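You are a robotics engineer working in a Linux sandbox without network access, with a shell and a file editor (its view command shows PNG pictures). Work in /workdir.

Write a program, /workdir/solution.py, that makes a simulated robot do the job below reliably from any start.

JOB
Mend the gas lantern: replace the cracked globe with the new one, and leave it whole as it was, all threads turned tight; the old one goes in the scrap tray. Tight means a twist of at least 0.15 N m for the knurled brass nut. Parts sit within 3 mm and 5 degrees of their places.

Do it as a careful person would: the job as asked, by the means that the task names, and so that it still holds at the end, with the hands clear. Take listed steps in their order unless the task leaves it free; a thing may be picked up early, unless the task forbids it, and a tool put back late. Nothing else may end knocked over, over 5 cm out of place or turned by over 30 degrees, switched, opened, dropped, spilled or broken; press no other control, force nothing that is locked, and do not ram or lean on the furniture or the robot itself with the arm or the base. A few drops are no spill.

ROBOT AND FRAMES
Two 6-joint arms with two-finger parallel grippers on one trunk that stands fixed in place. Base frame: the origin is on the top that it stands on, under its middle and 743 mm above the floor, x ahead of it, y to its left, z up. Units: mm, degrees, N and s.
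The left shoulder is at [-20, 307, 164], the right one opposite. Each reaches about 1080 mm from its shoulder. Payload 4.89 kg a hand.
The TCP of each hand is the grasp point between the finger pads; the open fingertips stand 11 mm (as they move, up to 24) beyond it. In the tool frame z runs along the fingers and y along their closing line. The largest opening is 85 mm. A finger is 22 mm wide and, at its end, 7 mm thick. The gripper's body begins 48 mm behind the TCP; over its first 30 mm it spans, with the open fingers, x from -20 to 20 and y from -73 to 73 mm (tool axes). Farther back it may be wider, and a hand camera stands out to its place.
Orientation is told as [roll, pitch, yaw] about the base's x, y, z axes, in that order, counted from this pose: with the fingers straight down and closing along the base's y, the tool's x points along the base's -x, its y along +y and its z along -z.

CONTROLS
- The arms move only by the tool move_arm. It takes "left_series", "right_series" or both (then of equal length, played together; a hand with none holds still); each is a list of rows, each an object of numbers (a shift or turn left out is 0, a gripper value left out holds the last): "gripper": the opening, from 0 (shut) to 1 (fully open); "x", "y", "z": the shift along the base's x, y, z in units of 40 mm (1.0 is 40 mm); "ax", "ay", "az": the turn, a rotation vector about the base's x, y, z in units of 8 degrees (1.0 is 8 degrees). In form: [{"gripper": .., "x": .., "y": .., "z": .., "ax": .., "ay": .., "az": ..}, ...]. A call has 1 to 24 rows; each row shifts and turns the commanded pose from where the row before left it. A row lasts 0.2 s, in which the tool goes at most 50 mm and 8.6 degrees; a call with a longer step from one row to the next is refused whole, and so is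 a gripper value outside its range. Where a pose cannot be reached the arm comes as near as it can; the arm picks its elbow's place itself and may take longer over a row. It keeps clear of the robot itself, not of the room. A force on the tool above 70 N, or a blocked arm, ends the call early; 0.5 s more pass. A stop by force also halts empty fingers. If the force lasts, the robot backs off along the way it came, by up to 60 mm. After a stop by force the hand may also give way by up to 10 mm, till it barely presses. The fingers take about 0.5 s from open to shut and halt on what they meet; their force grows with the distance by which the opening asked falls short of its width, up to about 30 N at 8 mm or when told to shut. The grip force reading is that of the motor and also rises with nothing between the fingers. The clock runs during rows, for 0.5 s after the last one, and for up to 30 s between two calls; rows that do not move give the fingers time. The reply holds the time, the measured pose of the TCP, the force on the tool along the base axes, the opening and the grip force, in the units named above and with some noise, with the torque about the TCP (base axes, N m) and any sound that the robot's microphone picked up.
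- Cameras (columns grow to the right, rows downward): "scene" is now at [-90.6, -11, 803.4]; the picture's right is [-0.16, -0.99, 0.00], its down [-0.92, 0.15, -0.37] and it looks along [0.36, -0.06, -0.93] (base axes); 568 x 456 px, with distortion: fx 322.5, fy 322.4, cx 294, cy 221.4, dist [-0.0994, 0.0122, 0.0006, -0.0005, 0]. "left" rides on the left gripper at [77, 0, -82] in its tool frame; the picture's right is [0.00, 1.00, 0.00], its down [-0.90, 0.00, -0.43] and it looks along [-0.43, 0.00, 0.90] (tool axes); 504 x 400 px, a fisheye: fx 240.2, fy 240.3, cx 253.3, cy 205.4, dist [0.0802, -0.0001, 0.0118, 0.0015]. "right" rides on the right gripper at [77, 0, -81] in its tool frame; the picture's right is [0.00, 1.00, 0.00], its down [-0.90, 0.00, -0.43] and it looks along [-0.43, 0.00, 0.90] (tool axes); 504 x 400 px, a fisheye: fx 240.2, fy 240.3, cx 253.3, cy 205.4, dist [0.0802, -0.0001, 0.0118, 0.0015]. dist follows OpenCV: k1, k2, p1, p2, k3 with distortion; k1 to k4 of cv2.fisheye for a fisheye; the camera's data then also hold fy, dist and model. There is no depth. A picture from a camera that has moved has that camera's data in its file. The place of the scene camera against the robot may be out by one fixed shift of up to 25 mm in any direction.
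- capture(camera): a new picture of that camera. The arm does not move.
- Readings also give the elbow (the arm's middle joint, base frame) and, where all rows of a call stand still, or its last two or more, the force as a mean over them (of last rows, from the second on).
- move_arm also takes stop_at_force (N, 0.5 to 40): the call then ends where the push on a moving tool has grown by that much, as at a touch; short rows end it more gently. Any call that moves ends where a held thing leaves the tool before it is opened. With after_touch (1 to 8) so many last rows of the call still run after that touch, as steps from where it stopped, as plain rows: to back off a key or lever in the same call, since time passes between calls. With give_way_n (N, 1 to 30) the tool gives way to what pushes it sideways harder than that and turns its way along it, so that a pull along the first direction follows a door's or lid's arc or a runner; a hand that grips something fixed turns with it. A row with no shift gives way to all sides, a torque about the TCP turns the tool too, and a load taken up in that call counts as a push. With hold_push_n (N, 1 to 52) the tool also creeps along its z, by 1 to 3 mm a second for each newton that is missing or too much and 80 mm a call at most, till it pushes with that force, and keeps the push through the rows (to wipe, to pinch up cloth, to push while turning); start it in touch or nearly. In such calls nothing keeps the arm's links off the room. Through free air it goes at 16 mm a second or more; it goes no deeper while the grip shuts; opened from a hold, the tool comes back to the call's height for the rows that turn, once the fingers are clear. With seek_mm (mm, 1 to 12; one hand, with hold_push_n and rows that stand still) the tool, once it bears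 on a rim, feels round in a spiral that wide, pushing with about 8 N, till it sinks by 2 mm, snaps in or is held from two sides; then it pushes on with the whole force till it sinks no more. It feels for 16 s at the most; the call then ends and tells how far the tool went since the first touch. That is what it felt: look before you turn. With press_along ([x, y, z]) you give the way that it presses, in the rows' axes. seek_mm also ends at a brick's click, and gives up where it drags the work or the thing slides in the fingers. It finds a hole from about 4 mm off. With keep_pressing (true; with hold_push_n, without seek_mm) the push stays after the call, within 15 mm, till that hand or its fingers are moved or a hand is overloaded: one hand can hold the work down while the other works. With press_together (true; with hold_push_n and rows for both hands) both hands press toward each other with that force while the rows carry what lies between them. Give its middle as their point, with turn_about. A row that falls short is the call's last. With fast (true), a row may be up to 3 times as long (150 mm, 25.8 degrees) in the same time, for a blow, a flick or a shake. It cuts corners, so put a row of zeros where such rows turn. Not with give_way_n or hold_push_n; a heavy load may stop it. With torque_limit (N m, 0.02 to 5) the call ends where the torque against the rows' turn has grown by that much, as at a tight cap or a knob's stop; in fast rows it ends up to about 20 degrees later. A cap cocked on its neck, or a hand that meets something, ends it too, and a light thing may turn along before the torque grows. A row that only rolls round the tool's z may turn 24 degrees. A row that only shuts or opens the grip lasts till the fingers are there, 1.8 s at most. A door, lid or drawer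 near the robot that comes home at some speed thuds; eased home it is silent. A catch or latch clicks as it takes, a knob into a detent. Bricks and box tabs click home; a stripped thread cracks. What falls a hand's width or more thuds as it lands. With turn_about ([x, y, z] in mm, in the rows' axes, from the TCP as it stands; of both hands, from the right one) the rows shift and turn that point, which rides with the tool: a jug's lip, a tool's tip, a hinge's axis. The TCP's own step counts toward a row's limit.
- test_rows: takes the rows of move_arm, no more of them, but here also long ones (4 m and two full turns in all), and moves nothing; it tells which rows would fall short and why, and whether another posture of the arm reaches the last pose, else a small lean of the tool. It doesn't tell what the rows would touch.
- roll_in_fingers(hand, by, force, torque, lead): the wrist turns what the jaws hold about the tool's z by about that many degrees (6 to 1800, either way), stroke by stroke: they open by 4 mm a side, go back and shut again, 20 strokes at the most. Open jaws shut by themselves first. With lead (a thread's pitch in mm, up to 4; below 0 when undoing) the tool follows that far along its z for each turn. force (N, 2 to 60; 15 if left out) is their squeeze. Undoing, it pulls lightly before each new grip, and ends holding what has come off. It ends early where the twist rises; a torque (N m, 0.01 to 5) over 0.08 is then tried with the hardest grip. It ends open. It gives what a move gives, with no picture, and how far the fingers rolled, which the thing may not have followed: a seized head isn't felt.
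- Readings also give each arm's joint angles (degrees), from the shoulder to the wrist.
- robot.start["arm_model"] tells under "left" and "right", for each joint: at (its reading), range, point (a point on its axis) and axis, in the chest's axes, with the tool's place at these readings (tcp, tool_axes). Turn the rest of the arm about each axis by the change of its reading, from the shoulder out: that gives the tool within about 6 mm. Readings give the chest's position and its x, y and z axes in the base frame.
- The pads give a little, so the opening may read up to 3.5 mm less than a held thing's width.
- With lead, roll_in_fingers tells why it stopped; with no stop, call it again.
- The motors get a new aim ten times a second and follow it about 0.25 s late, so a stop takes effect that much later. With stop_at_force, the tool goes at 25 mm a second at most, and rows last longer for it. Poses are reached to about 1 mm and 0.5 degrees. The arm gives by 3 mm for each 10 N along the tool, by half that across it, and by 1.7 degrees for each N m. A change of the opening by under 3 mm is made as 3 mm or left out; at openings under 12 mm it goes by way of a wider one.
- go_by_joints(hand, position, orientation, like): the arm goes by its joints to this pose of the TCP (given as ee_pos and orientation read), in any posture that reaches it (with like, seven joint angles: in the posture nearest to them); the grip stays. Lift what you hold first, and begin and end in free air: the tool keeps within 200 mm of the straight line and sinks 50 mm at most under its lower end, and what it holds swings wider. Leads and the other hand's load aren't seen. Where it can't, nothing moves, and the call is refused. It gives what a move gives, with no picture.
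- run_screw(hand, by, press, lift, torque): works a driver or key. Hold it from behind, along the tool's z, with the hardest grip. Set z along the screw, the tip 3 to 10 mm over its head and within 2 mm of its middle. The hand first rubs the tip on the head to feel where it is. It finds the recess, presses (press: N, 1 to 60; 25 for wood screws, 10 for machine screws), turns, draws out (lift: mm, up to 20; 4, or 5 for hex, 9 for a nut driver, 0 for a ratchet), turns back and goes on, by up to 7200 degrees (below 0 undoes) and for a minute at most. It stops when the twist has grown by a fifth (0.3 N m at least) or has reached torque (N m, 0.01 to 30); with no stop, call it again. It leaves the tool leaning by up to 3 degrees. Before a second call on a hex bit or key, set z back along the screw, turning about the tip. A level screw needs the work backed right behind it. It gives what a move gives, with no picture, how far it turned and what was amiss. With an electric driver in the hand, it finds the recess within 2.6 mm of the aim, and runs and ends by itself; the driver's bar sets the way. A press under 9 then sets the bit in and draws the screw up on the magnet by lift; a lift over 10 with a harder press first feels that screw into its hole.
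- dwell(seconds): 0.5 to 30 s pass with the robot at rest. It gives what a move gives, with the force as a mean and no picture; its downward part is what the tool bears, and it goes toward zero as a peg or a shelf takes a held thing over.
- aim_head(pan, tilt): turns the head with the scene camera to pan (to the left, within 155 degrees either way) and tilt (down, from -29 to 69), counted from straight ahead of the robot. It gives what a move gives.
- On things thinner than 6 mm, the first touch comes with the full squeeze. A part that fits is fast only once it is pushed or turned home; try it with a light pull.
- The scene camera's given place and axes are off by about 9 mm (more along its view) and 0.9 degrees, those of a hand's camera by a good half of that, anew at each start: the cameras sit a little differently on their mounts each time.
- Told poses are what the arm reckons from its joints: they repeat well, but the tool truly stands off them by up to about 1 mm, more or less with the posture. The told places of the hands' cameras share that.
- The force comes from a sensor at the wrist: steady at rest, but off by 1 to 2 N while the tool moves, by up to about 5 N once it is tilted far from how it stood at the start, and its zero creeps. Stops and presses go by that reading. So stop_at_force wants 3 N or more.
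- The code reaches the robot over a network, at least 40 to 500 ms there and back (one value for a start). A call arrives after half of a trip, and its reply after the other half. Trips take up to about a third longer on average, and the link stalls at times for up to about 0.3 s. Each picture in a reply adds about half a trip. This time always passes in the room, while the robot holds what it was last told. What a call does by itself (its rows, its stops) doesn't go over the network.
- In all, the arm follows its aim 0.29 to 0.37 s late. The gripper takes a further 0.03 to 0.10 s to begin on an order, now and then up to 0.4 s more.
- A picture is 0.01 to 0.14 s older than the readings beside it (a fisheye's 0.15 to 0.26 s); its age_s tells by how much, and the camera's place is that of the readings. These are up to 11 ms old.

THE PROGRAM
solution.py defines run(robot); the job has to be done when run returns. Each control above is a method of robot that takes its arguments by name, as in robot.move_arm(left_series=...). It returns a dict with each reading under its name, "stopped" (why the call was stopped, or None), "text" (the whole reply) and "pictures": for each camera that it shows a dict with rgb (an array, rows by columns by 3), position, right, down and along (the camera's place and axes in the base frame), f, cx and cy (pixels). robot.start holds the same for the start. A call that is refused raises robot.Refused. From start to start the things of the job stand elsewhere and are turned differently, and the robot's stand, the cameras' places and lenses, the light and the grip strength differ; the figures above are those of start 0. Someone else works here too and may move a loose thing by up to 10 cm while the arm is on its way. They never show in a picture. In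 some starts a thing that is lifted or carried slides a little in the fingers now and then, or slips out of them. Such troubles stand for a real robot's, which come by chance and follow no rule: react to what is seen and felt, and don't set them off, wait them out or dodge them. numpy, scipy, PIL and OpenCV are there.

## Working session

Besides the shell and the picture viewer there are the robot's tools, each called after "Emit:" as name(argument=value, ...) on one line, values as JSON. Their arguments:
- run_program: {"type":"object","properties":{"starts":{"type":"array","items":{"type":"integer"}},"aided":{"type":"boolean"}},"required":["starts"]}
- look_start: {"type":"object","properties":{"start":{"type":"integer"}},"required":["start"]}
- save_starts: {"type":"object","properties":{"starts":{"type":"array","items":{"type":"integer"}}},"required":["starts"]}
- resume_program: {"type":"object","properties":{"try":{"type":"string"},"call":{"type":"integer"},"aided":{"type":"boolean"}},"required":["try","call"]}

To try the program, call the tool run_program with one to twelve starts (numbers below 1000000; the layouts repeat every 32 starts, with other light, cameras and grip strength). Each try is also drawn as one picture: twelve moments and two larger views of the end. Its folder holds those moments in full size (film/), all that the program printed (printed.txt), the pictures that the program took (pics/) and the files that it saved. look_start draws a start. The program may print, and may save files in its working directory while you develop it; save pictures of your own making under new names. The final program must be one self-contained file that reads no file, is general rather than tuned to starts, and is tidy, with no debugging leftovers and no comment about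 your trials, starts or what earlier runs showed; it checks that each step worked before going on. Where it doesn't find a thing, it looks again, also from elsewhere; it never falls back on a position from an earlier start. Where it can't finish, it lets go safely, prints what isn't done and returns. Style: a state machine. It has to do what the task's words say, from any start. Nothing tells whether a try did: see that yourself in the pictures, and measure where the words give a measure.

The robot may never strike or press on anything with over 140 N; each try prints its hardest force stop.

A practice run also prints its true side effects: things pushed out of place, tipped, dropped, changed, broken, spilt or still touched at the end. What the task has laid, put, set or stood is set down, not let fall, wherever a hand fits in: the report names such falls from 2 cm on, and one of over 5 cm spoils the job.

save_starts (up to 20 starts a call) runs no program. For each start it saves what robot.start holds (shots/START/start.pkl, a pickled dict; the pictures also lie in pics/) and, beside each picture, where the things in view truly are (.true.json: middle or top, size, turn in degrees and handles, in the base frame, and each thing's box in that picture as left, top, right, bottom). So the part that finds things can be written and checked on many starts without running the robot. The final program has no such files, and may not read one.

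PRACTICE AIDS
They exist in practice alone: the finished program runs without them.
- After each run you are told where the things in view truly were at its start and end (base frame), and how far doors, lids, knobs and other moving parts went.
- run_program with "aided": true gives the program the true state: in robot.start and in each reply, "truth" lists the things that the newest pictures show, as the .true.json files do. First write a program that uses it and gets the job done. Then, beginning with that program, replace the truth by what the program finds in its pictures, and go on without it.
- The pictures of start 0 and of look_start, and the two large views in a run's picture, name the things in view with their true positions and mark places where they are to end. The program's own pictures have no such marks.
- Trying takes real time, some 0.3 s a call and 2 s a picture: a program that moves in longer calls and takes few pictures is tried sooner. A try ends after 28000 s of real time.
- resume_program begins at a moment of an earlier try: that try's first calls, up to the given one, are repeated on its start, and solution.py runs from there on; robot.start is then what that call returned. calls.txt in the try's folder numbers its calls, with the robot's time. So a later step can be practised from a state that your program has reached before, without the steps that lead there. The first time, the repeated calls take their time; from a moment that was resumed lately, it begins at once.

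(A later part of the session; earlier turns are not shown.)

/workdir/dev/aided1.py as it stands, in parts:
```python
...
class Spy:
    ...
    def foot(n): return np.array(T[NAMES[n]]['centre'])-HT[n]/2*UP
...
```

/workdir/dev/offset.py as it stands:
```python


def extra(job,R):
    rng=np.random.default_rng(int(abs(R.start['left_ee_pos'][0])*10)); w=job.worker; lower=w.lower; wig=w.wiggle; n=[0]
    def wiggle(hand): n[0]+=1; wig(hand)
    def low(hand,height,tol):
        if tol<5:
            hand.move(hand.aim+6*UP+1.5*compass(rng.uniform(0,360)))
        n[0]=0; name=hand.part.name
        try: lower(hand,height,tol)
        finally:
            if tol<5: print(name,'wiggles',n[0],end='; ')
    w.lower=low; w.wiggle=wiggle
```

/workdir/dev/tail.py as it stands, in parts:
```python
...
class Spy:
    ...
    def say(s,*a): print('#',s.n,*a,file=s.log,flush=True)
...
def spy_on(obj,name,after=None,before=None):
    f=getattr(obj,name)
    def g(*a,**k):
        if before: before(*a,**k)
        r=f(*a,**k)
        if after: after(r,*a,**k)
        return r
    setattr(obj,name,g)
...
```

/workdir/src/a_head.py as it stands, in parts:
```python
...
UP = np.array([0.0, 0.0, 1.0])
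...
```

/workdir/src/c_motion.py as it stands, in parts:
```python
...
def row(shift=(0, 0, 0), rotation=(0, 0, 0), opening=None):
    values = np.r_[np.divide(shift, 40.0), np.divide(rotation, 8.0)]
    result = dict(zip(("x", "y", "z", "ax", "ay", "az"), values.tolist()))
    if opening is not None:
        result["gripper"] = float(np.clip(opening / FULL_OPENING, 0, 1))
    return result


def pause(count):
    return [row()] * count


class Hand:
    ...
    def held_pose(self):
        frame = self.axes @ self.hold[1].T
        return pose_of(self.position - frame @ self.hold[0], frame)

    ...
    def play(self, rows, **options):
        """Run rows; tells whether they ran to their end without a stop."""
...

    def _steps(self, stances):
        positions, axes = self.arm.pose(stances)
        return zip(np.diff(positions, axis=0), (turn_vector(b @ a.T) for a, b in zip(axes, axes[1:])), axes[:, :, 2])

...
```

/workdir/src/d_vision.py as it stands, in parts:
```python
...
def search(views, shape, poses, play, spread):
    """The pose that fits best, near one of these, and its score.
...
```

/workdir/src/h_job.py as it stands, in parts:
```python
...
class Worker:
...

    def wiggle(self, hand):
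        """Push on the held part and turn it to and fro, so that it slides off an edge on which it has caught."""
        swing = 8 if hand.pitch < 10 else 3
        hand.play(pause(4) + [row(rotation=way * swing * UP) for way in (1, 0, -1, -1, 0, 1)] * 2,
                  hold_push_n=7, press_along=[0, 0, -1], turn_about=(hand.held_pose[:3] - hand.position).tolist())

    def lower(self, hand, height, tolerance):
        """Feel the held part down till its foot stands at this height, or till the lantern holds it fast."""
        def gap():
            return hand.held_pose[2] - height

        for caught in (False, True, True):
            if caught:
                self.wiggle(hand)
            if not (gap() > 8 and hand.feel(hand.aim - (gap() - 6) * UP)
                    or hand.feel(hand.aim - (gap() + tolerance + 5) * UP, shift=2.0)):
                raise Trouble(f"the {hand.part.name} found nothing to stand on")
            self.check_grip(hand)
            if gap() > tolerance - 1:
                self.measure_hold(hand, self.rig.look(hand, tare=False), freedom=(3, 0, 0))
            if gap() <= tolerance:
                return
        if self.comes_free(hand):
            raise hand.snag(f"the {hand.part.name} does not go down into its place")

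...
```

View /workdir/tmp/m1.png

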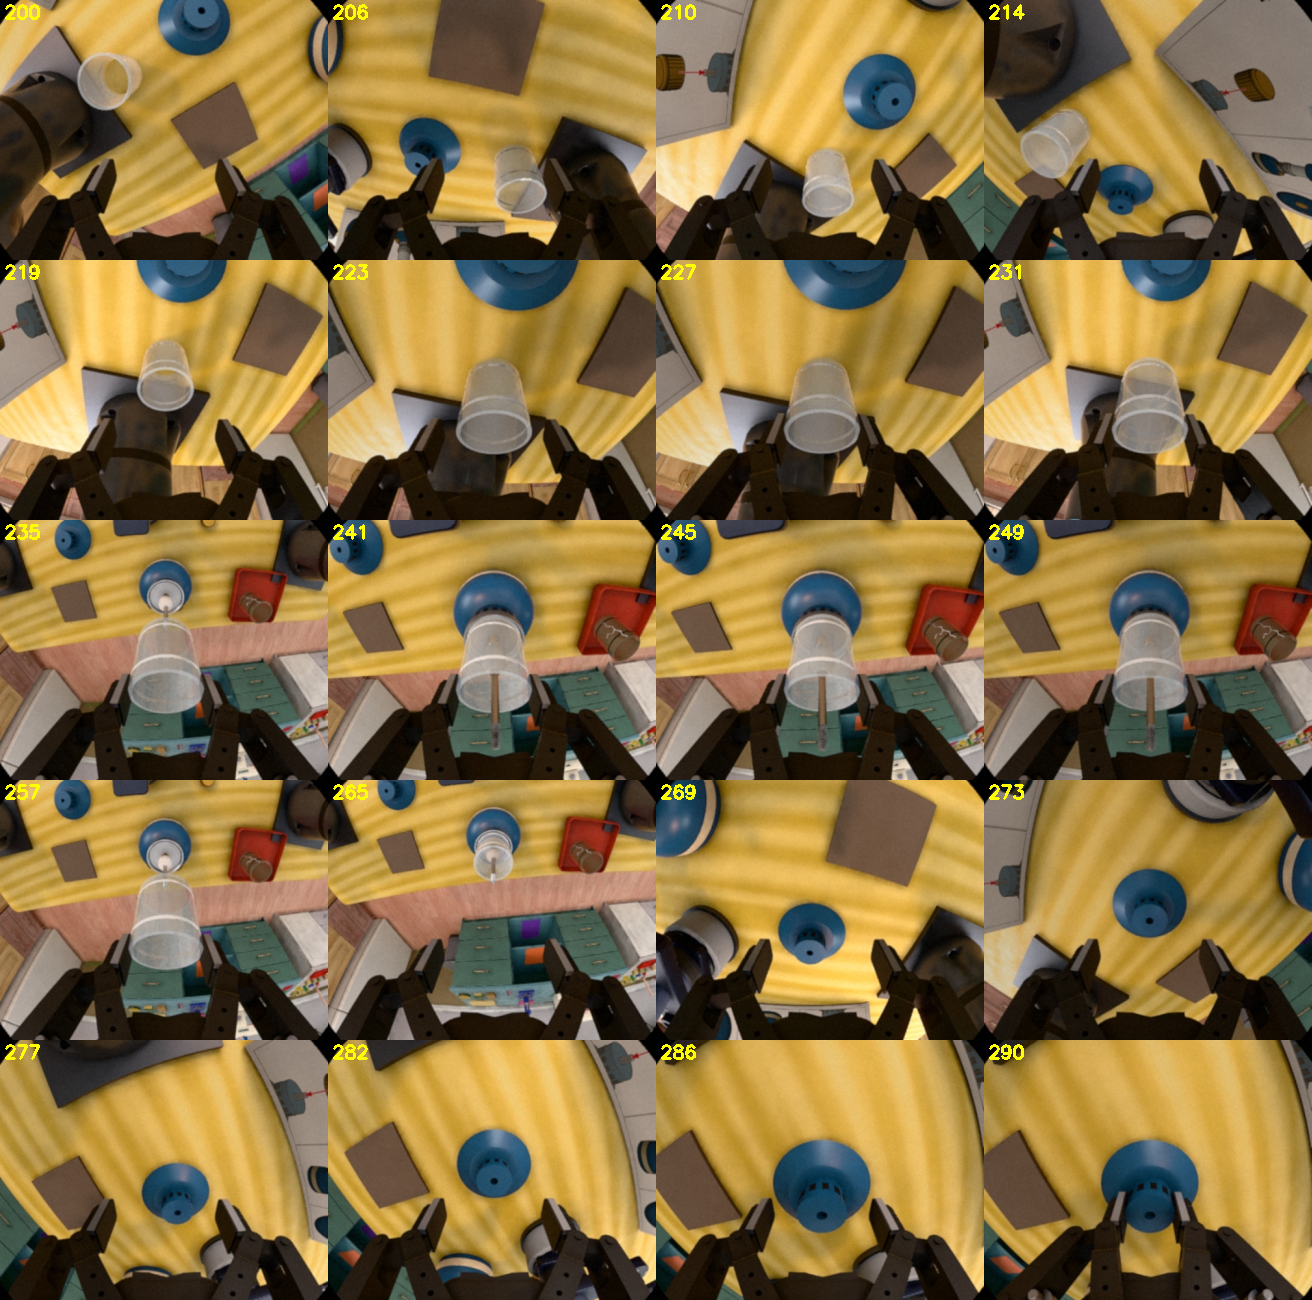

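View /workdir/runs/032_start222/film.png

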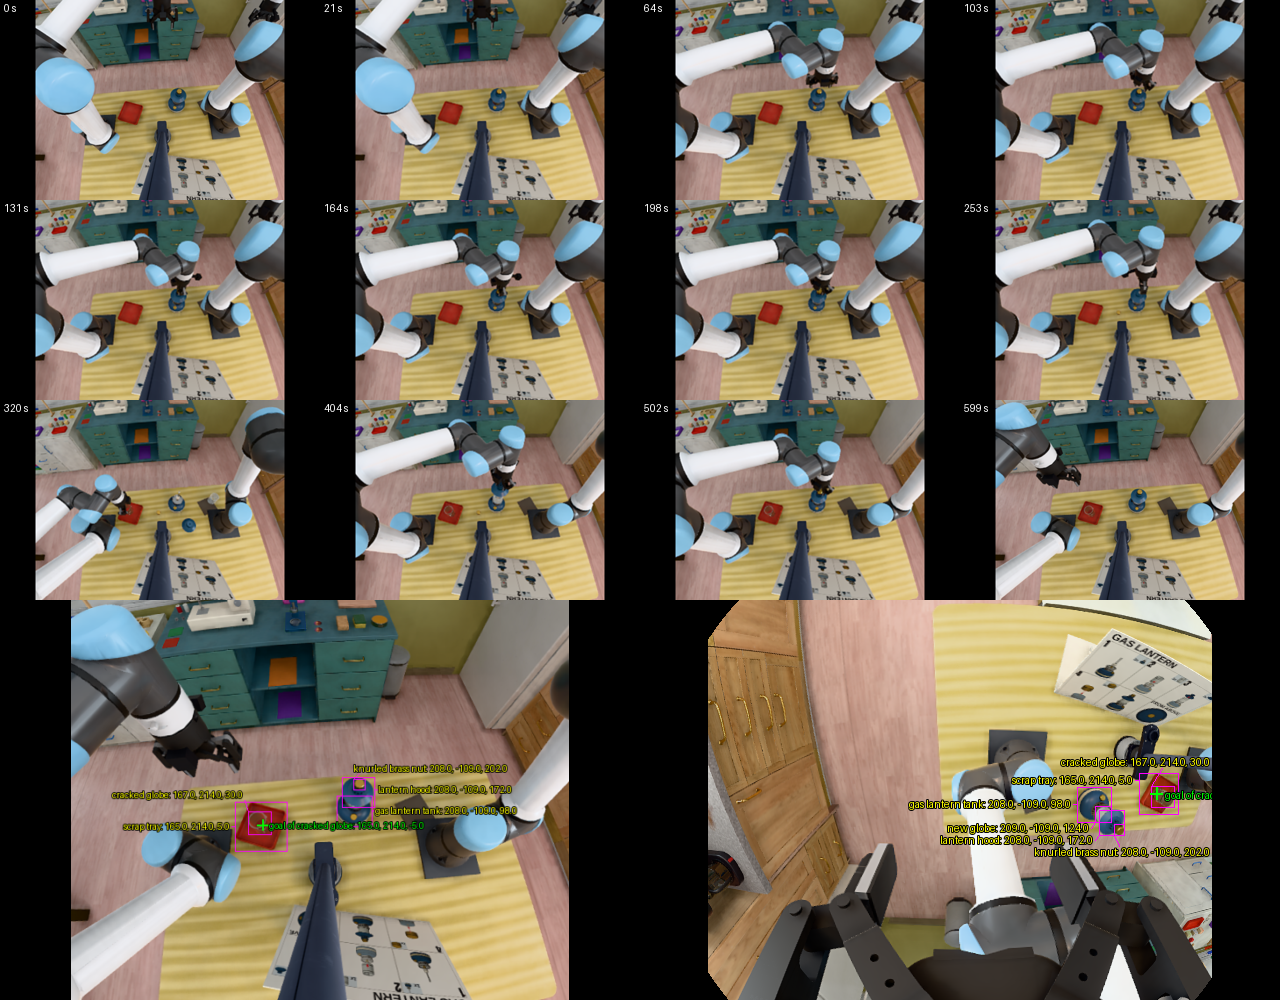

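```bash
cd /workdir && for r in 031_start205 031_start6 031_start209; do echo $r; python - $r <<'E'
import re,sys
last=None; st=''
for l in open(f'/workdir/runs/{sys.argv[1]}/calls.log'):
    if 'STATE' in l: st=l.split()[3]
    m=re.search(r"\('lantank', (\[[^\]]*\]), (\S+), ",l)
    if m:
        cur=(m[1],m[2])
        if last and cur[1]!=last[1]: print('  ',st,l.split()[0],' '.join(re.findall(r'(hold_push_n=\S+|torque_limit=\S+|stop_at\S+)',l)),*cur)
        last=cur
E
done; ./build tail
```

```text
031_start205
   UNSCREW 93 torque_limit=0.12 [193, -82, 103] 71.0
   FIT_NUT 306 hold_push_n=7 [192, -82, 103] 79.0
   TIGHTEN 351 hold_push_n=8 torque_limit=0.12 [191, -81, 103] 81.0
031_start6
   FIT_NUT 283 hold_push_n=7 [179, -46, 104] -62.0
   TIGHTEN 328 hold_push_n=8 torque_limit=0.12 [180, -46, 104] -63.0
   TIGHTEN 332  [179, -46, 104] -64.0
   TIGHTEN 337  [179, -46, 104] -65.0
   TIGHTEN 339  [180, -46, 104] -66.0
031_start209
   UNSCREW 106 torque_limit=0.12 [156, -53, 101] 26.0
   FIT_NUT 283 hold_push_n=7 [154, -54, 101] 33.0
   FIT_NUT 284 stop_at_force=5.0 [154, -54, 101] 34.0
   TIGHTEN 328 hold_push_n=8 torque_limit=0.12 [154, -53, 101] 31.0
   TIGHTEN 338  [154, -53, 101] 30.0
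2064 solution.py
```

Emit:
run_program(starts=[222,223,216], aided=true)

```text
start 222: the program ran to its end; ended at 602 s after 357 calls; force stops 0; side effects: none; picture: runs/033_start222/film.png
truly, at the start (base frame, mm): gas lantern tank middle [212.0, -107.0, 98.0], turned 156.0 degrees; new globe middle [228.0, -370.0, 32.0], turned 27.0 degrees; lantern hood middle [212.0, -107.0, 172.0], turned 156.0 degrees; knurled brass nut middle [212.0, -107.0, 202.0], turned 156.0 degrees; cracked globe middle [212.0, -107.0, 124.0], turned 156.0 degrees; lantern scrap top [165.0, 214.0, -5.0], turned 72.0 degrees
truly, at the end (base frame, mm): gas lantern tank middle [212.0, -108.0, 98.0], turned 172.0 degrees; new globe middle [213.0, -109.0, 124.0], turned -4.0 degrees; lantern hood middle [212.0, -108.0, 172.0], turned 171.0 degrees; knurled brass nut middle [212.0, -108.0, 202.0], turned 67.0 degrees; cracked globe middle [166.0, 214.0, 30.0], turned -159.0 degrees; lantern scrap top [165.0, 214.0, -5.0], turned 72.0 degrees; scrap tray middle [165.0, 214.0, 5.0], turned 72.0 degrees
The nut took 0.24 N m and is 0.0 mm from its first height.
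The lantern is mended and the cracked globe is in the scrap tray.
l0 l0 l0 l0 l0 l0 602s

start 223: the program ran to its end; ended at 683 s after 409 calls; force stops 0; side effects: none; picture: runs/033_start223/film.png
truly, at the start (base frame, mm): gas lantern tank middle [179.0, 113.0, 102.0], turned 136.0 degrees; new globe middle [148.0, -214.0, 35.0], turned -169.0 degrees; lantern hood middle [179.0, 113.0, 176.0], turned 136.0 degrees; knurled brass nut middle [179.0, 113.0, 206.0], turned 136.0 degrees; cracked globe middle [179.0, 113.0, 128.0], turned 136.0 degrees; lantern scrap top [255.0, 313.0, -1.0], turned 79.0 degrees
truly, at the end (base frame, mm): gas lantern tank middle [178.0, 114.0, 102.0], turned 137.0 degrees; new globe middle [179.0, 113.0, 128.0], turned -81.0 degrees; lantern hood middle [178.0, 113.0, 176.0], turned -142.0 degrees; knurled brass nut middle [178.0, 114.0, 206.0], turned 144.0 degrees; cracked globe middle [254.0, 310.0, 34.0], turned -178.0 degrees; lantern scrap top [255.0, 313.0, -1.0], turned 79.0 degrees; scrap tray middle [255.0, 313.0, 9.0], turned 79.0 degrees
Setback in trying to fit the new globe: the new globe is no longer in its place.
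The nut took 0.25 N m and is 0.1 mm from its first height.
The lantern is mended and the cracked globe is in the scrap tray.
r0 r0 r0 r15 r0 r0 682s

start 216: the program ran to its end; ended at 834 s after 418 calls; force stops 0; side effects: none; picture: runs/033_start216/film.png
truly, at the start (base frame, mm): gas lantern tank middle [188.0, 16.0, 98.0], turned 117.0 degrees; new globe middle [277.0, -260.0, 31.0], turned 156.0 degrees; lantern hood middle [188.0, 16.0, 171.0], turned 117.0 degrees; knurled brass nut middle [188.0, 16.0, 201.0], turned 117.0 degrees; cracked globe middle [188.0, 16.0, 123.0], turned 117.0 degrees; lantern scrap top [181.0, 288.0, -6.0], turned 99.0 degrees
truly, at the end (base frame, mm): gas lantern tank middle [188.0, 16.0, 98.0], turned 117.0 degrees; new globe middle [188.0, 16.0, 123.0], turned -131.0 degrees; lantern hood middle [188.0, 16.0, 171.0], turned 122.0 degrees; knurled brass nut middle [188.0, 16.0, 201.0], turned 57.0 degrees; cracked globe middle [205.0, 292.0, 29.0], turned 164.0 degrees; lantern scrap top [181.0, 288.0, -6.0], turned 99.0 degrees; scrap tray middle [181.0, 288.0, 4.0], turned 99.0 degrees
Setback in trying to put the hood back: the hood has moved.
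The nut took 0.25 N m and is 0.5 mm from its first height.
The lantern is mended and the cracked globe is in the scrap tray.
r0 l0 r0 r0 l0 r0 833s
```

```bash
cd /workdir && ./build && cmp solution.py old/solution_run032.py
```

```text
2007 solution.py
```

```bash
cd /workdir && cat > dev/yaw.py <<'E'
import re,sys
for run in sys.argv[1:]:
    last=None; st=''; print(run)
    for l in open(f'/workdir/runs/{run}/calls.log'):
        if 'STATE' in l: st=l.split()[3]
        m=re.search(r"\('lantank', (\[[^\]]*\]), (\S+), ",l)
        if m:
            cur=(m[1],m[2])
            if last and cur[1]!=last[1]: print('  ',st,l.split()[0],' '.join(re.findall(r'(hold_push_n=\S+|torque_limit=\S+|stop_at\S+)',l)),*cur)
            last=cur
E
python dev/yaw.py 033_start222 031_start203 031_start13 031_start211; for r in 033_start222 031_start205 031_start6 031_start209 031_start203 031_start13; do echo $r; grep -B6 -A2 "hold_push_n=7" runs/$r/calls.log | grep move_arm | sed -E 's/press_along=\[0, 0, -1\]//; s/turn_about=\[[^]]*\]//; s/move_arm \w+_series//; s/\[.stopped.*//' | tr -d "',[]" | cut -c1-230; done
```

```text
033_start222
   UNSCREW 88 torque_limit=0.12 [212, -107, 98] 157.0
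   FIT_NUT 280 hold_push_n=7 [212, -108, 98] 169.0
   TIGHTEN 325 hold_push_n=8 torque_limit=0.12 [211, -108, 98] 174.0
   TIGHTEN 335  [212, -108, 98] 172.0
031_start203
   TIGHTEN 442  [145, 27, 105] -125.0
   TIGHTEN 443 hold_push_n=8 torque_limit=0.12 [145, 27, 105] -126.0
   TIGHTEN 465 hold_push_n=8 torque_limit=0.12 [145, 28, 105] -128.0
031_start13
   TIGHTEN 434 hold_push_n=8 torque_limit=0.12 [191, -83, 103] 74.0
   TIGHTEN 447  [191, -83, 103] 73.0
031_start211
   TIGHTEN 382  [178, 11, 104] 116.0
033_start222
275  445.4 210.4 -107.6 277.6 0.4 0.1 148.4 -0.3 0.4 0.9 -0.05 -0.02 0.0 27.7 (branut 211 -108 252 111.0 0) 
276  stop_at_force=5.0 448.2 210.3 -107.7 238.5 0.4 0.1 148.4 -0.3 0.0 0.9 -0.02 -0.04 0.0 27.7 (branut 211 -108 213 111.0 0) 
277  stop_at_force=5.0 449.4 210.8 -107.1 235.7 0.4 0.1 148.4 -0.4 0.0 0.6 0.03 -0.02 0.0 27.7 (newglobe 211 -108 124 -19.0 0) (branut 211 -108 211 112.0 0) 
280  hold_push_n=7   454.7 211.3 -107.8 232.7 0.4 0.3 148.2 1.8 1.8 8.4 0.03 0.0 -0.02 27.7 (lantank 212 -108 98 169.0 0) (newglobe 212 -109 124 -6.0 0) (lanhood 211 -109 172 168.0 0) (branut 212 -108 208 111.0 0) 
281  stop_at_force=5.0 455.9 211.4 -107.8 232.7 0.4 0.2 148.2 0.1 0.3 1.9 -0.02 -0.06 -0.02 27.7  
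282  457.4 210.2 -107.9 232.6 0.4 0.2 148.2 0.2 0.0 1.1 0.0 0.02 0.0 48.3  
031_start205
301  466.2 190.5 -82.6 283.7 -0.2 -0.2 13.2 0.2 -0.8 0.0 0.13 0.02 0.0 28.0 (branut 191 -83 264 144.0 0) 
302  stop_at_force=5.0 469.3 190.8 -82.1 239.1 -0.2 -0.2 13.2 0.1 -0.4 0.4 0.07 0.01 0.01 28.0 (branut 191 -82 219 144.0 0) 
303  stop_at_force=5.0 470.7 191.4 -82.6 236.7 -0.2 -0.2 13.2 0.6 -0.8 0.4 0.09 0.03 0.0 28.0 (newglobe 193 -82 129 -147.0 0) (lanhood 192 -82 177 68.0 0) (branut 192 -82 217 144.0 0) 
306  hold_push_n=7   475.9 191.4 -81.7 232.4 0.3 -0.1 12.3 -0.1 -1.1 6.8 0.07 -0.01 -0.29 28.0 (lantank 192 -82 103 79.0 0) (newglobe 192 -81 129 -138.0 0) (lanhood 191 -81 177 77.0 0) (branut 192 -82 213 142.0 0) 
307  stop_at_force=5.0 477.0 191.5 -81.8 232.3 0.4 -0.1 12.6 0.3 -0.8 2.0 0.22 -0.04 -0.16 28.0  
308  478.5 191.4 -82.0 232.7 -0.1 -0.1 13.1 0.2 -0.6 0.7 0.09 0.02 -0.01 47.9 (newglobe 191 -81 129 -138.0 0) 
031_start6
278  507.6 179.0 -46.0 284.2 0.2 0.4 -61.6 -0.5 -0.5 -1.1 0.07 -0.04 -0.02 27.5 (branut 179 -46 265 -103.0 0) 
279  stop_at_force=5.0 510.8 179.0 -46.3 239.0 0.2 0.4 -61.6 -0.2 -0.3 -0.2 0.03 0.0 0.0 27.5 (branut 179 -47 220 -103.0 0) 
280  stop_at_force=5.0 512.3 178.9 -45.9 237.0 0.2 0.4 -61.6 0.0 -0.3 -0.1 0.05 0.04 0.01 27.5 (branut 179 -47 218 -103.0 0) 
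283  hold_push_n=7   518.2 179.1 -46.2 232.1 0.2 0.3 -62.3 0.0 -0.1 6.3 0.06 0.08 -0.26 27.5 (lantank 179 -46 104 -62.0 0) (newglobe 179 -46 130 -97.0 0) (lanhood 179 -47 178 -56.0 0) (branut 179 -46 214 -100.0 0) 
284  stop_at_force=5.0 519.5 179.0 -46.3 232.1 0.2 0.4 -62.1 -0.2 -0.5 0.0 0.02 0.04 -0.12 27.5  
285  521.2 179.0 -46.3 232.1 0.2 0.4 -61.5 0.0 -0.1 -0.5 0.02 0.02 0.0 48.0 (newglobe 179 -46 130 -96.0 0) (branut 179 -46 214 -99.0 0) 
031_start209
278  459.1 153.4 -54.7 280.8 -0.4 -0.2 148.8 0.3 0.2 -0.8 0.0 0.04 -0.02 28.1 (branut 153 -54 262 131.0 1) 
279  stop_at_force=5.0 462.2 153.1 -54.5 235.3 -0.4 -0.2 148.8 0.4 0.2 0.0 -0.03 0.05 0.01 28.1 (branut 153 -54 217 131.0 1) 
280  stop_at_force=5.0 463.6 153.5 -53.9 234.2 -0.5 -0.3 148.8 0.2 -0.4 0.2 0.05 0.04 0.01 28.1 (lantank 154 -54 101 26.0 0) (newglobe 155 -54 127 103.0 0) (branut 154 -53 215 131.0 0) 
283  hold_push_n=7   469.0 153.8 -54.4 229.3 -0.3 -0.2 148.0 -0.2 -0.5 5.4 -0.03 0.05 -0.24 28.1 (lantank 154 -54 101 33.0 0) (newglobe 155 -54 127 110.0 0) (lanhood 154 -54 175 32.0 0) (branut 154 -54 211 129.0 0) 
284  stop_at_force=5.0 470.2 153.8 -54.4 229.3 -0.4 -0.2 148.2 0.3 -0.3 0.4 0.06 0.0 -0.2 28.1 (lantank 154 -54 101 34.0 0) (newglobe 155 -54 127 111.0 0) 
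285  471.7 153.3 -54.1 229.3 -0.4 -0.1 148.7 0.5 -0.3 -0.2 0.05 0.05 0.0 48.1 (lanhood 154 -54 175 33.0 0) 
031_start203
415  666.6 145.5 28.1 285.4 1.1 -0.7 -107.5 0.4 -0.6 -0.5 0.1 0.06 0.0 27.7 (branut 146 28 266 2.0 1) 
416  stop_at_force=5.0 669.7 145.2 27.8 240.3 1.1 -0.7 -107.5 0.0 -0.2 -0.4 0.03 -0.01 0.03 27.7 (branut 146 28 221 2.0 1) 
417  stop_at_force=5.0 671.0 144.9 27.6 238.2 1.1 -0.7 -107.5 0.0 -0.3 -0.4 0.05 -0.01 0.01 27.7 (lantank 145 27 105 -126.0 0) (lanhood 146 27 179 76.0 0) (branut 145 28 219 1.0 1) 
420  hold_push_n=7   676.2 145.8 27.6 233.6 0.9 -0.7 -107.5 -1.0 0.0 7.5 0.15 0.03 0.0 27.7 (newglobe 145 27 131 128.0 0) (lanhood 146 27 179 77.0 0) (branut 146 27 215 -3.0 0) 
421  stop_at_force=5.0 677.4 145.8 27.5 233.4 0.8 -0.7 -107.4 -0.1 -0.4 0.2 0.04 0.03 0.02 27.7 (branut 146 27 215 -2.0 0) 
422  679.0 145.8 27.6 233.4 0.9 -0.7 -107.4 0.0 -0.1 0.0 0.04 0.0 0.02 48.5  
031_start13
339  578.0 192.7 -82.1 292.1 0.5 -0.1 45.0 0.5 -0.2 -0.8 0.02 0.04 0.0 38.0 (lanhood 193 -81 267 62.0 0) 
340  stop_at_force=5.0 583.1 192.6 -82.1 209.0 0.5 -0.1 45.0 0.2 0.5 0.1 -0.09 -0.01 0.02 38.0 (lanhood 193 -82 184 62.0 0) 
341  stop_at_force=5.0 584.6 192.6 -82.3 205.9 0.4 -0.1 45.0 0.6 0.3 0.8 -0.07 -0.02 0.02 38.0 (newglobe 193 -83 129 -151.0 0) (lanhood 193 -82 181 62.0 0) 
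344  hold_push_n=7   589.8 192.7 -82.2 201.3 0.4 -0.5 44.7 -0.1 -1.3 5.3 -0.06 -0.16 -0.03 38.0 (lanhood 193 -82 177 62.0 0) 
345  stop_at_force=5.0 590.9 192.7 -82.2 201.2 0.5 -0.5 44.8 0.2 -0.6 0.8 0.08 0.01 0.01 38.0  
346  592.5 192.7 -82.1 201.2 0.5 -0.5 44.9 0.3 0.0 0.2 0.0 0.02 0.01 80.0  
384  642.1 190.2 -82.1 283.8 0.2 0.0 74.9 0.8 0.6 -0.3 -0.08 0.09 0.0 27.6 (branut 190 -82 265 175.0 0) 
385  stop_at_force=5.0 645.2 190.0 -81.8 239.0 0.2 0.0 74.9 -0.2 0.0 1.6 -0.07 0.01 0.02 27.6 (branut 190 -82 219 175.0 0) 
386  stop_at_force=5.0 646.5 190.0 -81.8 239.0 0.2 0.0 74.9 0.3 0.7 1.2 -0.09 0.01 0.02 27.6  
389  hold_push_n=7   651.7 191.8 -82.3 237.3 0.0 -0.1 74.6 3.2 -0.9 5.0 -0.15 -0.09 0.0 27.6 (branut 192 -82 218 175.0 0) 
390  stop_at_force=5.0 652.9 191.5 -82.8 234.2 0.1 0.1 74.7 0.0 -2.2 -0.3 -0.06 0.08 0.02 27.6 (lantank 191 -83 103 70.0 0) (newglobe 191 -83 129 -151.0 0) (lanhood 192 -84 177 62.0 0) (branut 191 -83 215 175.0 0) 
391  654.5 190.3 -82.2 237.1 0.4 0.0 74.7 0.2 0.0 0.1 0.0 0.02 -0.01 48.8 (lanhood 192 -83 177 62.0 0) (branut 191 -83 213 -177.0 0) 
```

```bash
cd /workdir && python - <<'E'
def sub(p,a,b):
    s=open(p).read(); assert s.count(a)==1,(s.count(a),a); open(p,'w').write(s.replace(a,b))
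p='src/h_job.py'
sub(p,'''        """Push on the held part and turn it to and fro, so that it slides off an edge on which it has caught."""
''','''        """Push on the held part and turn it a little, so that it slides off an edge on which it has caught.

        The clockwise turn comes last: it may start the nut's thread, and a turn back would take the lantern along.
        """
''')
sub(p,'for way in (1, 0, -1, -1, 0, 1)] * 2,','for way in (1, 1, 0, 0, -1, -1, 0)],')
sub(p,'for caught in (False, True, True):','for caught in (False, True, True, True):')
E
./build tail offset
```

```text
2080 solution.py
```

Emit:
run_program(starts=[222,209,205,6,220,213], aided=true)

```text
start 222: the program ran to its end; ended at 620 s after 360 calls; force stops 0; side effects: none; picture: runs/034_start222/film.png
truly, at the start (base frame, mm): gas lantern tank middle [212.0, -107.0, 98.0], turned 156.0 degrees; new globe middle [228.0, -370.0, 32.0], turned 27.0 degrees; lantern hood middle [212.0, -107.0, 172.0], turned 156.0 degrees; knurled brass nut middle [212.0, -107.0, 202.0], turned 156.0 degrees; cracked globe middle [212.0, -107.0, 124.0], turned 156.0 degrees; lantern scrap top [165.0, 214.0, -5.0], turned 72.0 degrees
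truly, at the end (base frame, mm): gas lantern tank middle [211.0, -108.0, 98.0], turned 156.0 degrees; new globe middle [212.0, -108.0, 124.0], turned -19.0 degrees; lantern hood middle [212.0, -108.0, 172.0], turned 155.0 degrees; knurled brass nut middle [211.0, -108.0, 202.0], turned 50.0 degrees; cracked globe middle [166.0, 214.0, 30.0], turned -115.0 degrees; lantern scrap top [165.0, 214.0, -5.0], turned 72.0 degrees; scrap tray middle [165.0, 214.0, 5.0], turned 72.0 degrees
new globe wiggles 0; hood wiggles 0; nut wiggles 1; The nut took 0.21 N m and is 0.1 mm from its first height.
The lantern is mended and the cracked globe is in the scrap tray.
l0 l0 l0 l0 l0 l0 619s

start 209: the program ran to its end; ended at 1219 s after 699 calls; force stops 0; side effects: none; picture: runs/034_start209/film.png
truly, at the start (base frame, mm): gas lantern tank middle [155.0, -52.0, 101.0], turned 25.0 degrees; new globe middle [243.0, -275.0, 35.0], turned 44.0 degrees; lantern hood middle [155.0, -52.0, 175.0], turned 25.0 degrees; knurled brass nut middle [155.0, -52.0, 205.0], turned 25.0 degrees; cracked globe middle [155.0, -52.0, 127.0], turned 25.0 degrees; lantern scrap top [204.0, 289.0, -2.0], turned 61.0 degrees
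truly, at the end (base frame, mm): gas lantern tank middle [155.0, -56.0, 101.0], turned 25.0 degrees; new globe middle [155.0, -56.0, 127.0], turned 102.0 degrees; lantern hood middle [155.0, -56.0, 175.0], turned 26.0 degrees; knurled brass nut middle [155.0, -56.0, 205.0], turned -72.0 degrees; cracked globe middle [204.0, 285.0, 33.0], turned 52.0 degrees; lantern scrap top [204.0, 289.0, -2.0], turned 61.0 degrees; scrap tray middle [204.0, 289.0, 8.0], turned 61.0 degrees
Setback in trying to set the nut aside: the nut has slipped out of the fingers.
new globe wiggles 0; hood wiggles 0; Setback in trying to put the nut back: the left hand did not end its move (stopped in row 3 (left hand): the held thing left the tool; the commanded pose is now the measured one).
Setback in trying to put the nut back: the left hand did not end its move (stopped in row 5 (left hand): the held thing left the tool; the commanded pose is now the measured one).
nut wiggles 1; The nut took 0.26 N m and is 0.3 mm from its first height.
The lantern is mended and the cracked globe is in the scrap tray.
r0 r0 r0 r0 r0 l30 r30 l15 l15 r60 l60 l15 1219s

start 205: the program ran to its end; ended at 928 s after 526 calls; force stops 0; side effects: none; picture: runs/034_start205/film.png
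truly, at the start (base frame, mm): gas lantern tank middle [193.0, -82.0, 103.0], turned 70.0 degrees; new globe middle [157.0, -292.0, 35.0], turned -145.0 degrees; lantern hood middle [193.0, -82.0, 177.0], turned 70.0 degrees; knurled brass nut middle [193.0, -82.0, 207.0], turned 70.0 degrees; cracked globe middle [193.0, -82.0, 129.0], turned 70.0 degrees; lantern scrap top [270.0, 262.0, 0.0], turned 95.0 degrees
truly, at the end (base frame, mm): gas lantern tank middle [193.0, -82.0, 103.0], turned 74.0 degrees; new globe middle [193.0, -81.0, 129.0], turned -170.0 degrees; lantern hood middle [194.0, -82.0, 177.0], turned 89.0 degrees; knurled brass nut middle [193.0, -82.0, 207.0], turned 65.0 degrees; cracked globe middle [266.0, 260.0, 35.0], turned 159.0 degrees; lantern scrap top [270.0, 262.0, 0.0], turned 95.0 degrees; scrap tray middle [270.0, 262.0, 10.0], turned 95.0 degrees
Setback in trying to put the cracked globe in the scrap tray: the right hand did not end its move (stopped in row 6 (right hand): the held thing left the tool; the commanded pose is now the measured one).
Setback in trying to fit the new globe: the new globe has slipped out of the fingers.
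new globe wiggles 0; Setback in trying to put the hood back: the right hand did not end its move (stopped in row 3 (right hand): the held thing left the tool; the commanded pose is now the measured one).
hood wiggles 0; nut wiggles 0; The nut took 0.26 N m and is 0.1 mm from its first height.
The lantern is mended and the cracked globe is in the scrap tray.
r0 r0 r0 r0 r38 r45 r0 r0 r0 r0 928s

start 6: the program ran to its end; ended at 692 s after 357 calls; force stops 0; side effects: none; picture: runs/034_start6/film.png
truly, at the start (base frame, mm): gas lantern tank middle [178.0, -46.0, 104.0], turned -73.0 degrees; new globe middle [66.0, 197.0, 38.0], turned -141.0 degrees; lantern hood middle [178.0, -46.0, 178.0], turned -73.0 degrees; knurled brass nut middle [178.0, -46.0, 208.0], turned -73.0 degrees; cracked globe middle [178.0, -46.0, 130.0], turned -73.0 degrees; lantern scrap top [30.0, -265.0, 1.0], turned -92.0 degrees; lantern leaflet middle [461.0, 103.0, 129.0], turned -65.0 degrees; keep carton short first flap middle [828.0, 35.0, 210.0], turned to 120.0 degrees (shut 0.0, open 190.0)
truly, at the end (base frame, mm): gas lantern tank middle [178.0, -47.0, 104.0], turned -57.0 degrees; new globe middle [178.0, -47.0, 130.0], turned -171.0 degrees; lantern hood middle [177.0, -48.0, 177.0], turned -53.0 degrees; cracked globe middle [30.0, -268.0, 36.0], turned -17.0 degrees; lantern scrap top [30.0, -265.0, 1.0], turned -92.0 degrees; scrap tray middle [30.0, -265.0, 11.0], turned -92.0 degrees
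truly, parts that move: keep carton short first flap turns from 0 (shut) to 190 (open) degrees: 120 at the start, 120 to 120 on the way, 120 at the end
new globe wiggles 0; hood wiggles 1; nut wiggles 1; The nut took 0.21 N m and is 0.0 mm from its first height.
The lantern is mended and the cracked globe is in the scrap tray.
l0 l0 l0 l0 l0 l0 691s

start 220: the program ran to its end; ended at 676 s after 366 calls; force stops 0; side effects: none; picture: runs/034_start220/film.png
truly, at the start (base frame, mm): gas lantern tank middle [258.0, -78.0, 102.0], turned 147.0 degrees; new globe middle [219.0, -229.0, 34.0], turned -123.0 degrees; lantern hood middle [258.0, -78.0, 176.0], turned 147.0 degrees; knurled brass nut middle [258.0, -78.0, 206.0], turned 147.0 degrees; cracked globe middle [258.0, -78.0, 128.0], turned 147.0 degrees; lantern scrap top [216.0, 221.0, -1.0], turned 54.0 degrees
truly, at the end (base frame, mm): gas lantern tank middle [259.0, -76.0, 102.0], turned 150.0 degrees; new globe middle [258.0, -76.0, 128.0], turned -91.0 degrees; lantern hood middle [259.0, -76.0, 176.0], turned 149.0 degrees; knurled brass nut middle [259.0, -76.0, 206.0], turned 115.0 degrees; cracked globe middle [216.0, 218.0, 34.0], turned -123.0 degrees; lantern scrap top [216.0, 221.0, -1.0], turned 54.0 degrees; scrap tray middle [216.0, 221.0, 9.0], turned 54.0 degrees
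new globe wiggles 0; hood wiggles 0; nut wiggles 1; The nut took 0.25 N m and is 0.2 mm from its first height.
The lantern is mended and the cracked globe is in the scrap tray.
l0 l0 l0 l8 l0 l0 675s

start 213: the program ran to its end; ended at 626 s after 360 calls; force stops 0; side effects: none; picture: runs/034_start213/film.png
truly, at the start (base frame, mm): gas lantern tank middle [189.0, -41.0, 101.0], turned 92.0 degrees; new globe middle [201.0, -264.0, 35.0], turned 101.0 degrees; lantern hood middle [189.0, -41.0, 175.0], turned 92.0 degrees; knurled brass nut middle [189.0, -41.0, 205.0], turned 92.0 degrees; cracked globe middle [189.0, -41.0, 127.0], turned 92.0 degrees; lantern scrap top [301.0, 210.0, -2.0], turned 79.0 degrees; scrap tray middle [301.0, 210.0, 8.0], turned 79.0 degrees
truly, at the end (base frame, mm): gas lantern tank middle [189.0, -39.0, 101.0], turned 101.0 degrees; new globe middle [189.0, -40.0, 127.0], turned 154.0 degrees; lantern hood middle [189.0, -40.0, 174.0], turned 109.0 degrees; knurled brass nut middle [189.0, -39.0, 204.0], turned 76.0 degrees; cracked globe middle [302.0, 212.0, 33.0], turned 129.0 degrees; lantern scrap top [301.0, 210.0, -2.0], turned 79.0 degrees; scrap tray middle [301.0, 210.0, 8.0], turned 79.0 degrees
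new globe wiggles 0; hood wiggles 0; nut wiggles 1; The nut took 0.25 N m and is 0.2 mm from its first height.
The lantern is mended and the cracked globe is in the scrap tray.
r0 r0 r0 r0 r0 r0 626s
```

```bash
cd /workdir && ./build && python dev/yaw.py $(cd runs; ls -d 034_*)
```

```text
2010 solution.py
034_start205
   TIGHTEN 498 hold_push_n=8 torque_limit=0.12 [193, -82, 103] 74.0
   TIGHTEN 499  [193, -82, 103] 75.0
   TIGHTEN 502  [193, -82, 103] 74.0
034_start209
   UNSCREW 107  [155, -53, 101] 26.0
   TIGHTEN 677  [155, -56, 101] 25.0
034_start213
   FIT_NUT 282 hold_push_n=7 [190, -40, 101] 104.0
   TIGHTEN 302  [190, -40, 101] 103.0
   TIGHTEN 327 hold_push_n=8 torque_limit=0.12 [189, -39, 101] 102.0
   TIGHTEN 339  [189, -39, 101] 101.0
034_start220
   INSPECT 358  [259, -76, 102] 150.0
034_start222
   UNSCREW 95 torque_limit=0.12 [212, -107, 98] 157.0
   UNSCREW 115  [211, -107, 98] 156.0
034_start6
   FIT_NUT 284 hold_push_n=7 [178, -47, 104] -60.0
   TIGHTEN 329 hold_push_n=8 torque_limit=0.12 [178, -47, 104] -57.0
```

```bash
cd /workdir && python - <<'E'
import re
p='src/h_job.py'; s=open(p).read()
a=s.index('    def wiggle('); b=s.index('    def lower(')
s=s[:a]+'''    def wiggle(self, hand):
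        """Push on the held part and turn it a little, so that it slides off an edge on which it has caught.

        Under the push it turns clockwise only: the other way, a nut that finds its thread takes the lantern along.
        """
        swing = (8 if hand.pitch < 10 else 3) * UP
        hand.swivel([row(rotation=swing)] * 2)
        hand.swivel(pause(4) + [row(rotation=-swing)] * 3 + pause(2), hold_push_n=7, press_along=[0, 0, -1])

'''+s[b:]
open(p,'w').write(s)
p='src/c_motion.py'; s=open(p).read()
a='''    def _steps(self, stances):'''
s=s.replace(a,'''    def swivel(self, rows, **options):
        """Run rows that turn the held part about its foot."""
        self.play(rows, turn_about=(self.held_pose[:3] - self.position).tolist(), **options)

'''+a)
open(p,'w').write(s)
p='dev/tail.py'; s=open(p).read()
s=s.replace("    used=[]\n","    for h in job.rig.hands: spy_on(h,'play',lambda r,rows,h=h,**k:R.say('AIM',h.name,job.step.name,int(r),'+'.join(k) or '-','%.0f'%(40*np.abs([[x[c] for c in 'xyz'] for x in rows] or [0]).sum()),*(h.position-h.aim).round(1),'%.1f'%np.linalg.norm(h.force)))\n    used=[]\n")
open(p,'w').write(s)
E
sed -i 's/r130|every/r130|AIM|every/' dev/seg; ./build tail offset
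```

```text
2085 solution.py
```

Emit:
run_program(starts=[222,6,220,213,218,215], aided=true)

```text
start 222: the program ran to its end; ended at 618 s after 365 calls; force stops 0; side effects: none; picture: runs/035_start222/film.png
truly, at the start (base frame, mm): gas lantern tank middle [212.0, -107.0, 98.0], turned 156.0 degrees; new globe middle [228.0, -370.0, 32.0], turned 27.0 degrees; lantern hood middle [212.0, -107.0, 172.0], turned 156.0 degrees; knurled brass nut middle [212.0, -107.0, 202.0], turned 156.0 degrees; cracked globe middle [212.0, -107.0, 124.0], turned 156.0 degrees; lantern scrap top [165.0, 214.0, -5.0], turned 72.0 degrees
truly, at the end (base frame, mm): gas lantern tank middle [212.0, -107.0, 98.0], turned 158.0 degrees; new globe middle [212.0, -108.0, 124.0], turned -21.0 degrees; lantern hood middle [212.0, -107.0, 172.0], turned 148.0 degrees; knurled brass nut middle [212.0, -107.0, 202.0], turned 36.0 degrees; cracked globe middle [166.0, 214.0, 30.0], turned 142.0 degrees; lantern scrap top [165.0, 214.0, -5.0], turned 72.0 degrees; scrap tray middle [165.0, 214.0, 5.0], turned 72.0 degrees
new globe wiggles 0; hood wiggles 1; nut wiggles 1; The nut took 0.22 N m and is 0.2 mm from its first height.
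The lantern is mended and the cracked globe is in the scrap tray.
l0 l0 l0 l0 l0 l0 617s

start 6: the program ran to its end; ended at 694 s after 364 calls; force stops 0; side effects: none; picture: runs/035_start6/film.png
truly, at the start (base frame, mm): gas lantern tank middle [178.0, -46.0, 104.0], turned -73.0 degrees; new globe middle [66.0, 197.0, 38.0], turned -141.0 degrees; lantern hood middle [178.0, -46.0, 178.0], turned -73.0 degrees; knurled brass nut middle [178.0, -46.0, 208.0], turned -73.0 degrees; cracked globe middle [178.0, -46.0, 130.0], turned -73.0 degrees; lantern scrap top [30.0, -265.0, 1.0], turned -92.0 degrees; lantern leaflet middle [461.0, 103.0, 129.0], turned -65.0 degrees; keep carton short first flap middle [828.0, 35.0, 210.0], turned to 120.0 degrees (shut 0.0, open 190.0)
truly, at the end (base frame, mm): gas lantern tank middle [178.0, -47.0, 104.0], turned -71.0 degrees; new globe middle [178.0, -47.0, 130.0], turned -124.0 degrees; lantern hood middle [178.0, -48.0, 177.0], turned -81.0 degrees; cracked globe middle [29.0, -268.0, 36.0], turned -12.0 degrees; lantern scrap top [30.0, -265.0, 1.0], turned -92.0 degrees; scrap tray middle [30.0, -265.0, 11.0], turned -92.0 degrees
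truly, parts that move: keep carton short first flap turns from 0 (shut) to 190 (open) degrees: 120 at the start, 120 to 120 on the way, 120 at the end
new globe wiggles 0; hood wiggles 1; nut wiggles 1; The nut took 0.30 N m and is 0.4 mm from its first height.
The lantern is mended and the cracked globe is in the scrap tray.
l0 l0 l0 l0 l0 l0 694s

start 220: the program ran to its end; ended at 724 s after 404 calls; force stops 0; side effects: none; picture: runs/035_start220/film.png
truly, at the start (base frame, mm): gas lantern tank middle [258.0, -78.0, 102.0], turned 147.0 degrees; new globe middle [219.0, -229.0, 34.0], turned -123.0 degrees; lantern hood middle [258.0, -78.0, 176.0], turned 147.0 degrees; knurled brass nut middle [258.0, -78.0, 206.0], turned 147.0 degrees; cracked globe middle [258.0, -78.0, 128.0], turned 147.0 degrees; lantern scrap top [216.0, 221.0, -1.0], turned 54.0 degrees
truly, at the end (base frame, mm): gas lantern tank middle [261.0, -77.0, 102.0], turned 151.0 degrees; new globe middle [261.0, -76.0, 128.0], turned -135.0 degrees; lantern hood middle [261.0, -77.0, 176.0], turned 141.0 degrees; knurled brass nut middle [261.0, -77.0, 206.0], turned 52.0 degrees; cracked globe middle [216.0, 222.0, 34.0], turned 101.0 degrees; lantern scrap top [216.0, 221.0, -1.0], turned 54.0 degrees; scrap tray middle [216.0, 221.0, 9.0], turned 54.0 degrees
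new globe wiggles 0; Setback in trying to put the hood back: the hood has moved.
hood wiggles 1; nut wiggles 1; The nut took 0.25 N m and is 0.1 mm from its first height.
The lantern is mended and the cracked globe is in the scrap tray.
l0 l0 l0 l8 l0 l0 724s

start 213: the program ran to its end; ended at 623 s after 369 calls; force stops 0; side effects: none; picture: runs/035_start213/film.png
truly, at the start (base frame, mm): gas lantern tank middle [189.0, -41.0, 101.0], turned 92.0 degrees; new globe middle [201.0, -264.0, 35.0], turned 101.0 degrees; lantern hood middle [189.0, -41.0, 175.0], turned 92.0 degrees; knurled brass nut middle [189.0, -41.0, 205.0], turned 92.0 degrees; cracked globe middle [189.0, -41.0, 127.0], turned 92.0 degrees; lantern scrap top [301.0, 210.0, -2.0], turned 79.0 degrees; scrap tray middle [301.0, 210.0, 8.0], turned 79.0 degrees
truly, at the end (base frame, mm): gas lantern tank middle [188.0, -42.0, 101.0], turned 92.0 degrees; new globe middle [187.0, -42.0, 127.0], turned 130.0 degrees; lantern hood middle [187.0, -42.0, 174.0], turned 84.0 degrees; knurled brass nut middle [188.0, -42.0, 204.0], turned 21.0 degrees; cracked globe middle [301.0, 211.0, 33.0], turned 167.0 degrees; lantern scrap top [301.0, 210.0, -2.0], turned 79.0 degrees; scrap tray middle [301.0, 210.0, 8.0], turned 79.0 degrees
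new globe wiggles 0; hood wiggles 1; nut wiggles 1; The nut took 0.28 N m and is 0.1 mm from its first height.
The lantern is mended and the cracked globe is in the scrap tray.
r0 r0 r0 r0 r0 r0 623s

start 218: the program ran to its end; ended at 870 s after 428 calls; force stops 0; side effects: none; picture: runs/035_start218/film.png
truly, at the start (base frame, mm): gas lantern tank middle [203.0, -11.0, 98.0], turned 96.0 degrees; new globe middle [198.0, -297.0, 32.0], turned 82.0 degrees; lantern hood middle [203.0, -11.0, 172.0], turned 96.0 degrees; knurled brass nut middle [203.0, -11.0, 202.0], turned 96.0 degrees; cracked globe middle [203.0, -11.0, 124.0], turned 96.0 degrees; lantern scrap top [137.0, 259.0, -5.0], turned 101.0 degrees
truly, at the end (base frame, mm): gas lantern tank middle [201.0, -11.0, 98.0], turned 96.0 degrees; new globe middle [202.0, -11.0, 124.0], turned 129.0 degrees; lantern hood middle [202.0, -11.0, 172.0], turned 100.0 degrees; knurled brass nut middle [201.0, -11.0, 202.0], turned 80.0 degrees; cracked globe middle [139.0, 257.0, 30.0], turned 166.0 degrees; lantern scrap top [137.0, 259.0, -5.0], turned 101.0 degrees; scrap tray middle [137.0, 259.0, 5.0], turned 101.0 degrees
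new globe wiggles 1; hood wiggles 1; Setback in trying to put the nut back: the nut has moved.
nut wiggles 1; The nut took 0.22 N m and is 0.1 mm from its first height.
The lantern is mended and the cracked globe is in the scrap tray.
r0 l0 r0 l0 l0 l0 869s

start 215: the program ran to its end; ended at 669 s after 391 calls; force stops 0; side effects: none; picture: runs/035_start215/film.png
truly, at the start (base frame, mm): gas lantern tank middle [202.0, 45.0, 105.0], turned 59.0 degrees; new globe middle [174.0, -281.0, 39.0], turned -160.0 degrees; lantern hood middle [202.0, 45.0, 179.0], turned 59.0 degrees; knurled brass nut middle [202.0, 45.0, 209.0], turned 59.0 degrees; cracked globe middle [202.0, 45.0, 131.0], turned 59.0 degrees; lantern scrap top [216.0, 272.0, 2.0], turned 66.0 degrees
truly, at the end (base frame, mm): gas lantern tank middle [201.0, 45.0, 105.0], turned 65.0 degrees; new globe middle [201.0, 45.0, 131.0], turned -95.0 degrees; lantern hood middle [201.0, 44.0, 179.0], turned 65.0 degrees; knurled brass nut middle [201.0, 45.0, 209.0], turned 57.0 degrees; cracked globe middle [213.0, 274.0, 37.0], turned -167.0 degrees; lantern scrap top [216.0, 272.0, 2.0], turned 66.0 degrees; scrap tray middle [216.0, 272.0, 12.0], turned 66.0 degrees; spare globe board middle [183.0, -232.0, 1.0], turned 53.0 degrees
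new globe wiggles 0; hood wiggles 0; nut wiggles 1; The nut took 0.27 N m and is 0.4 mm from its first height.
The lantern is mended and the cracked globe is in the scrap tray.
l0 l0 l0 l0 r0 l0 669s
```

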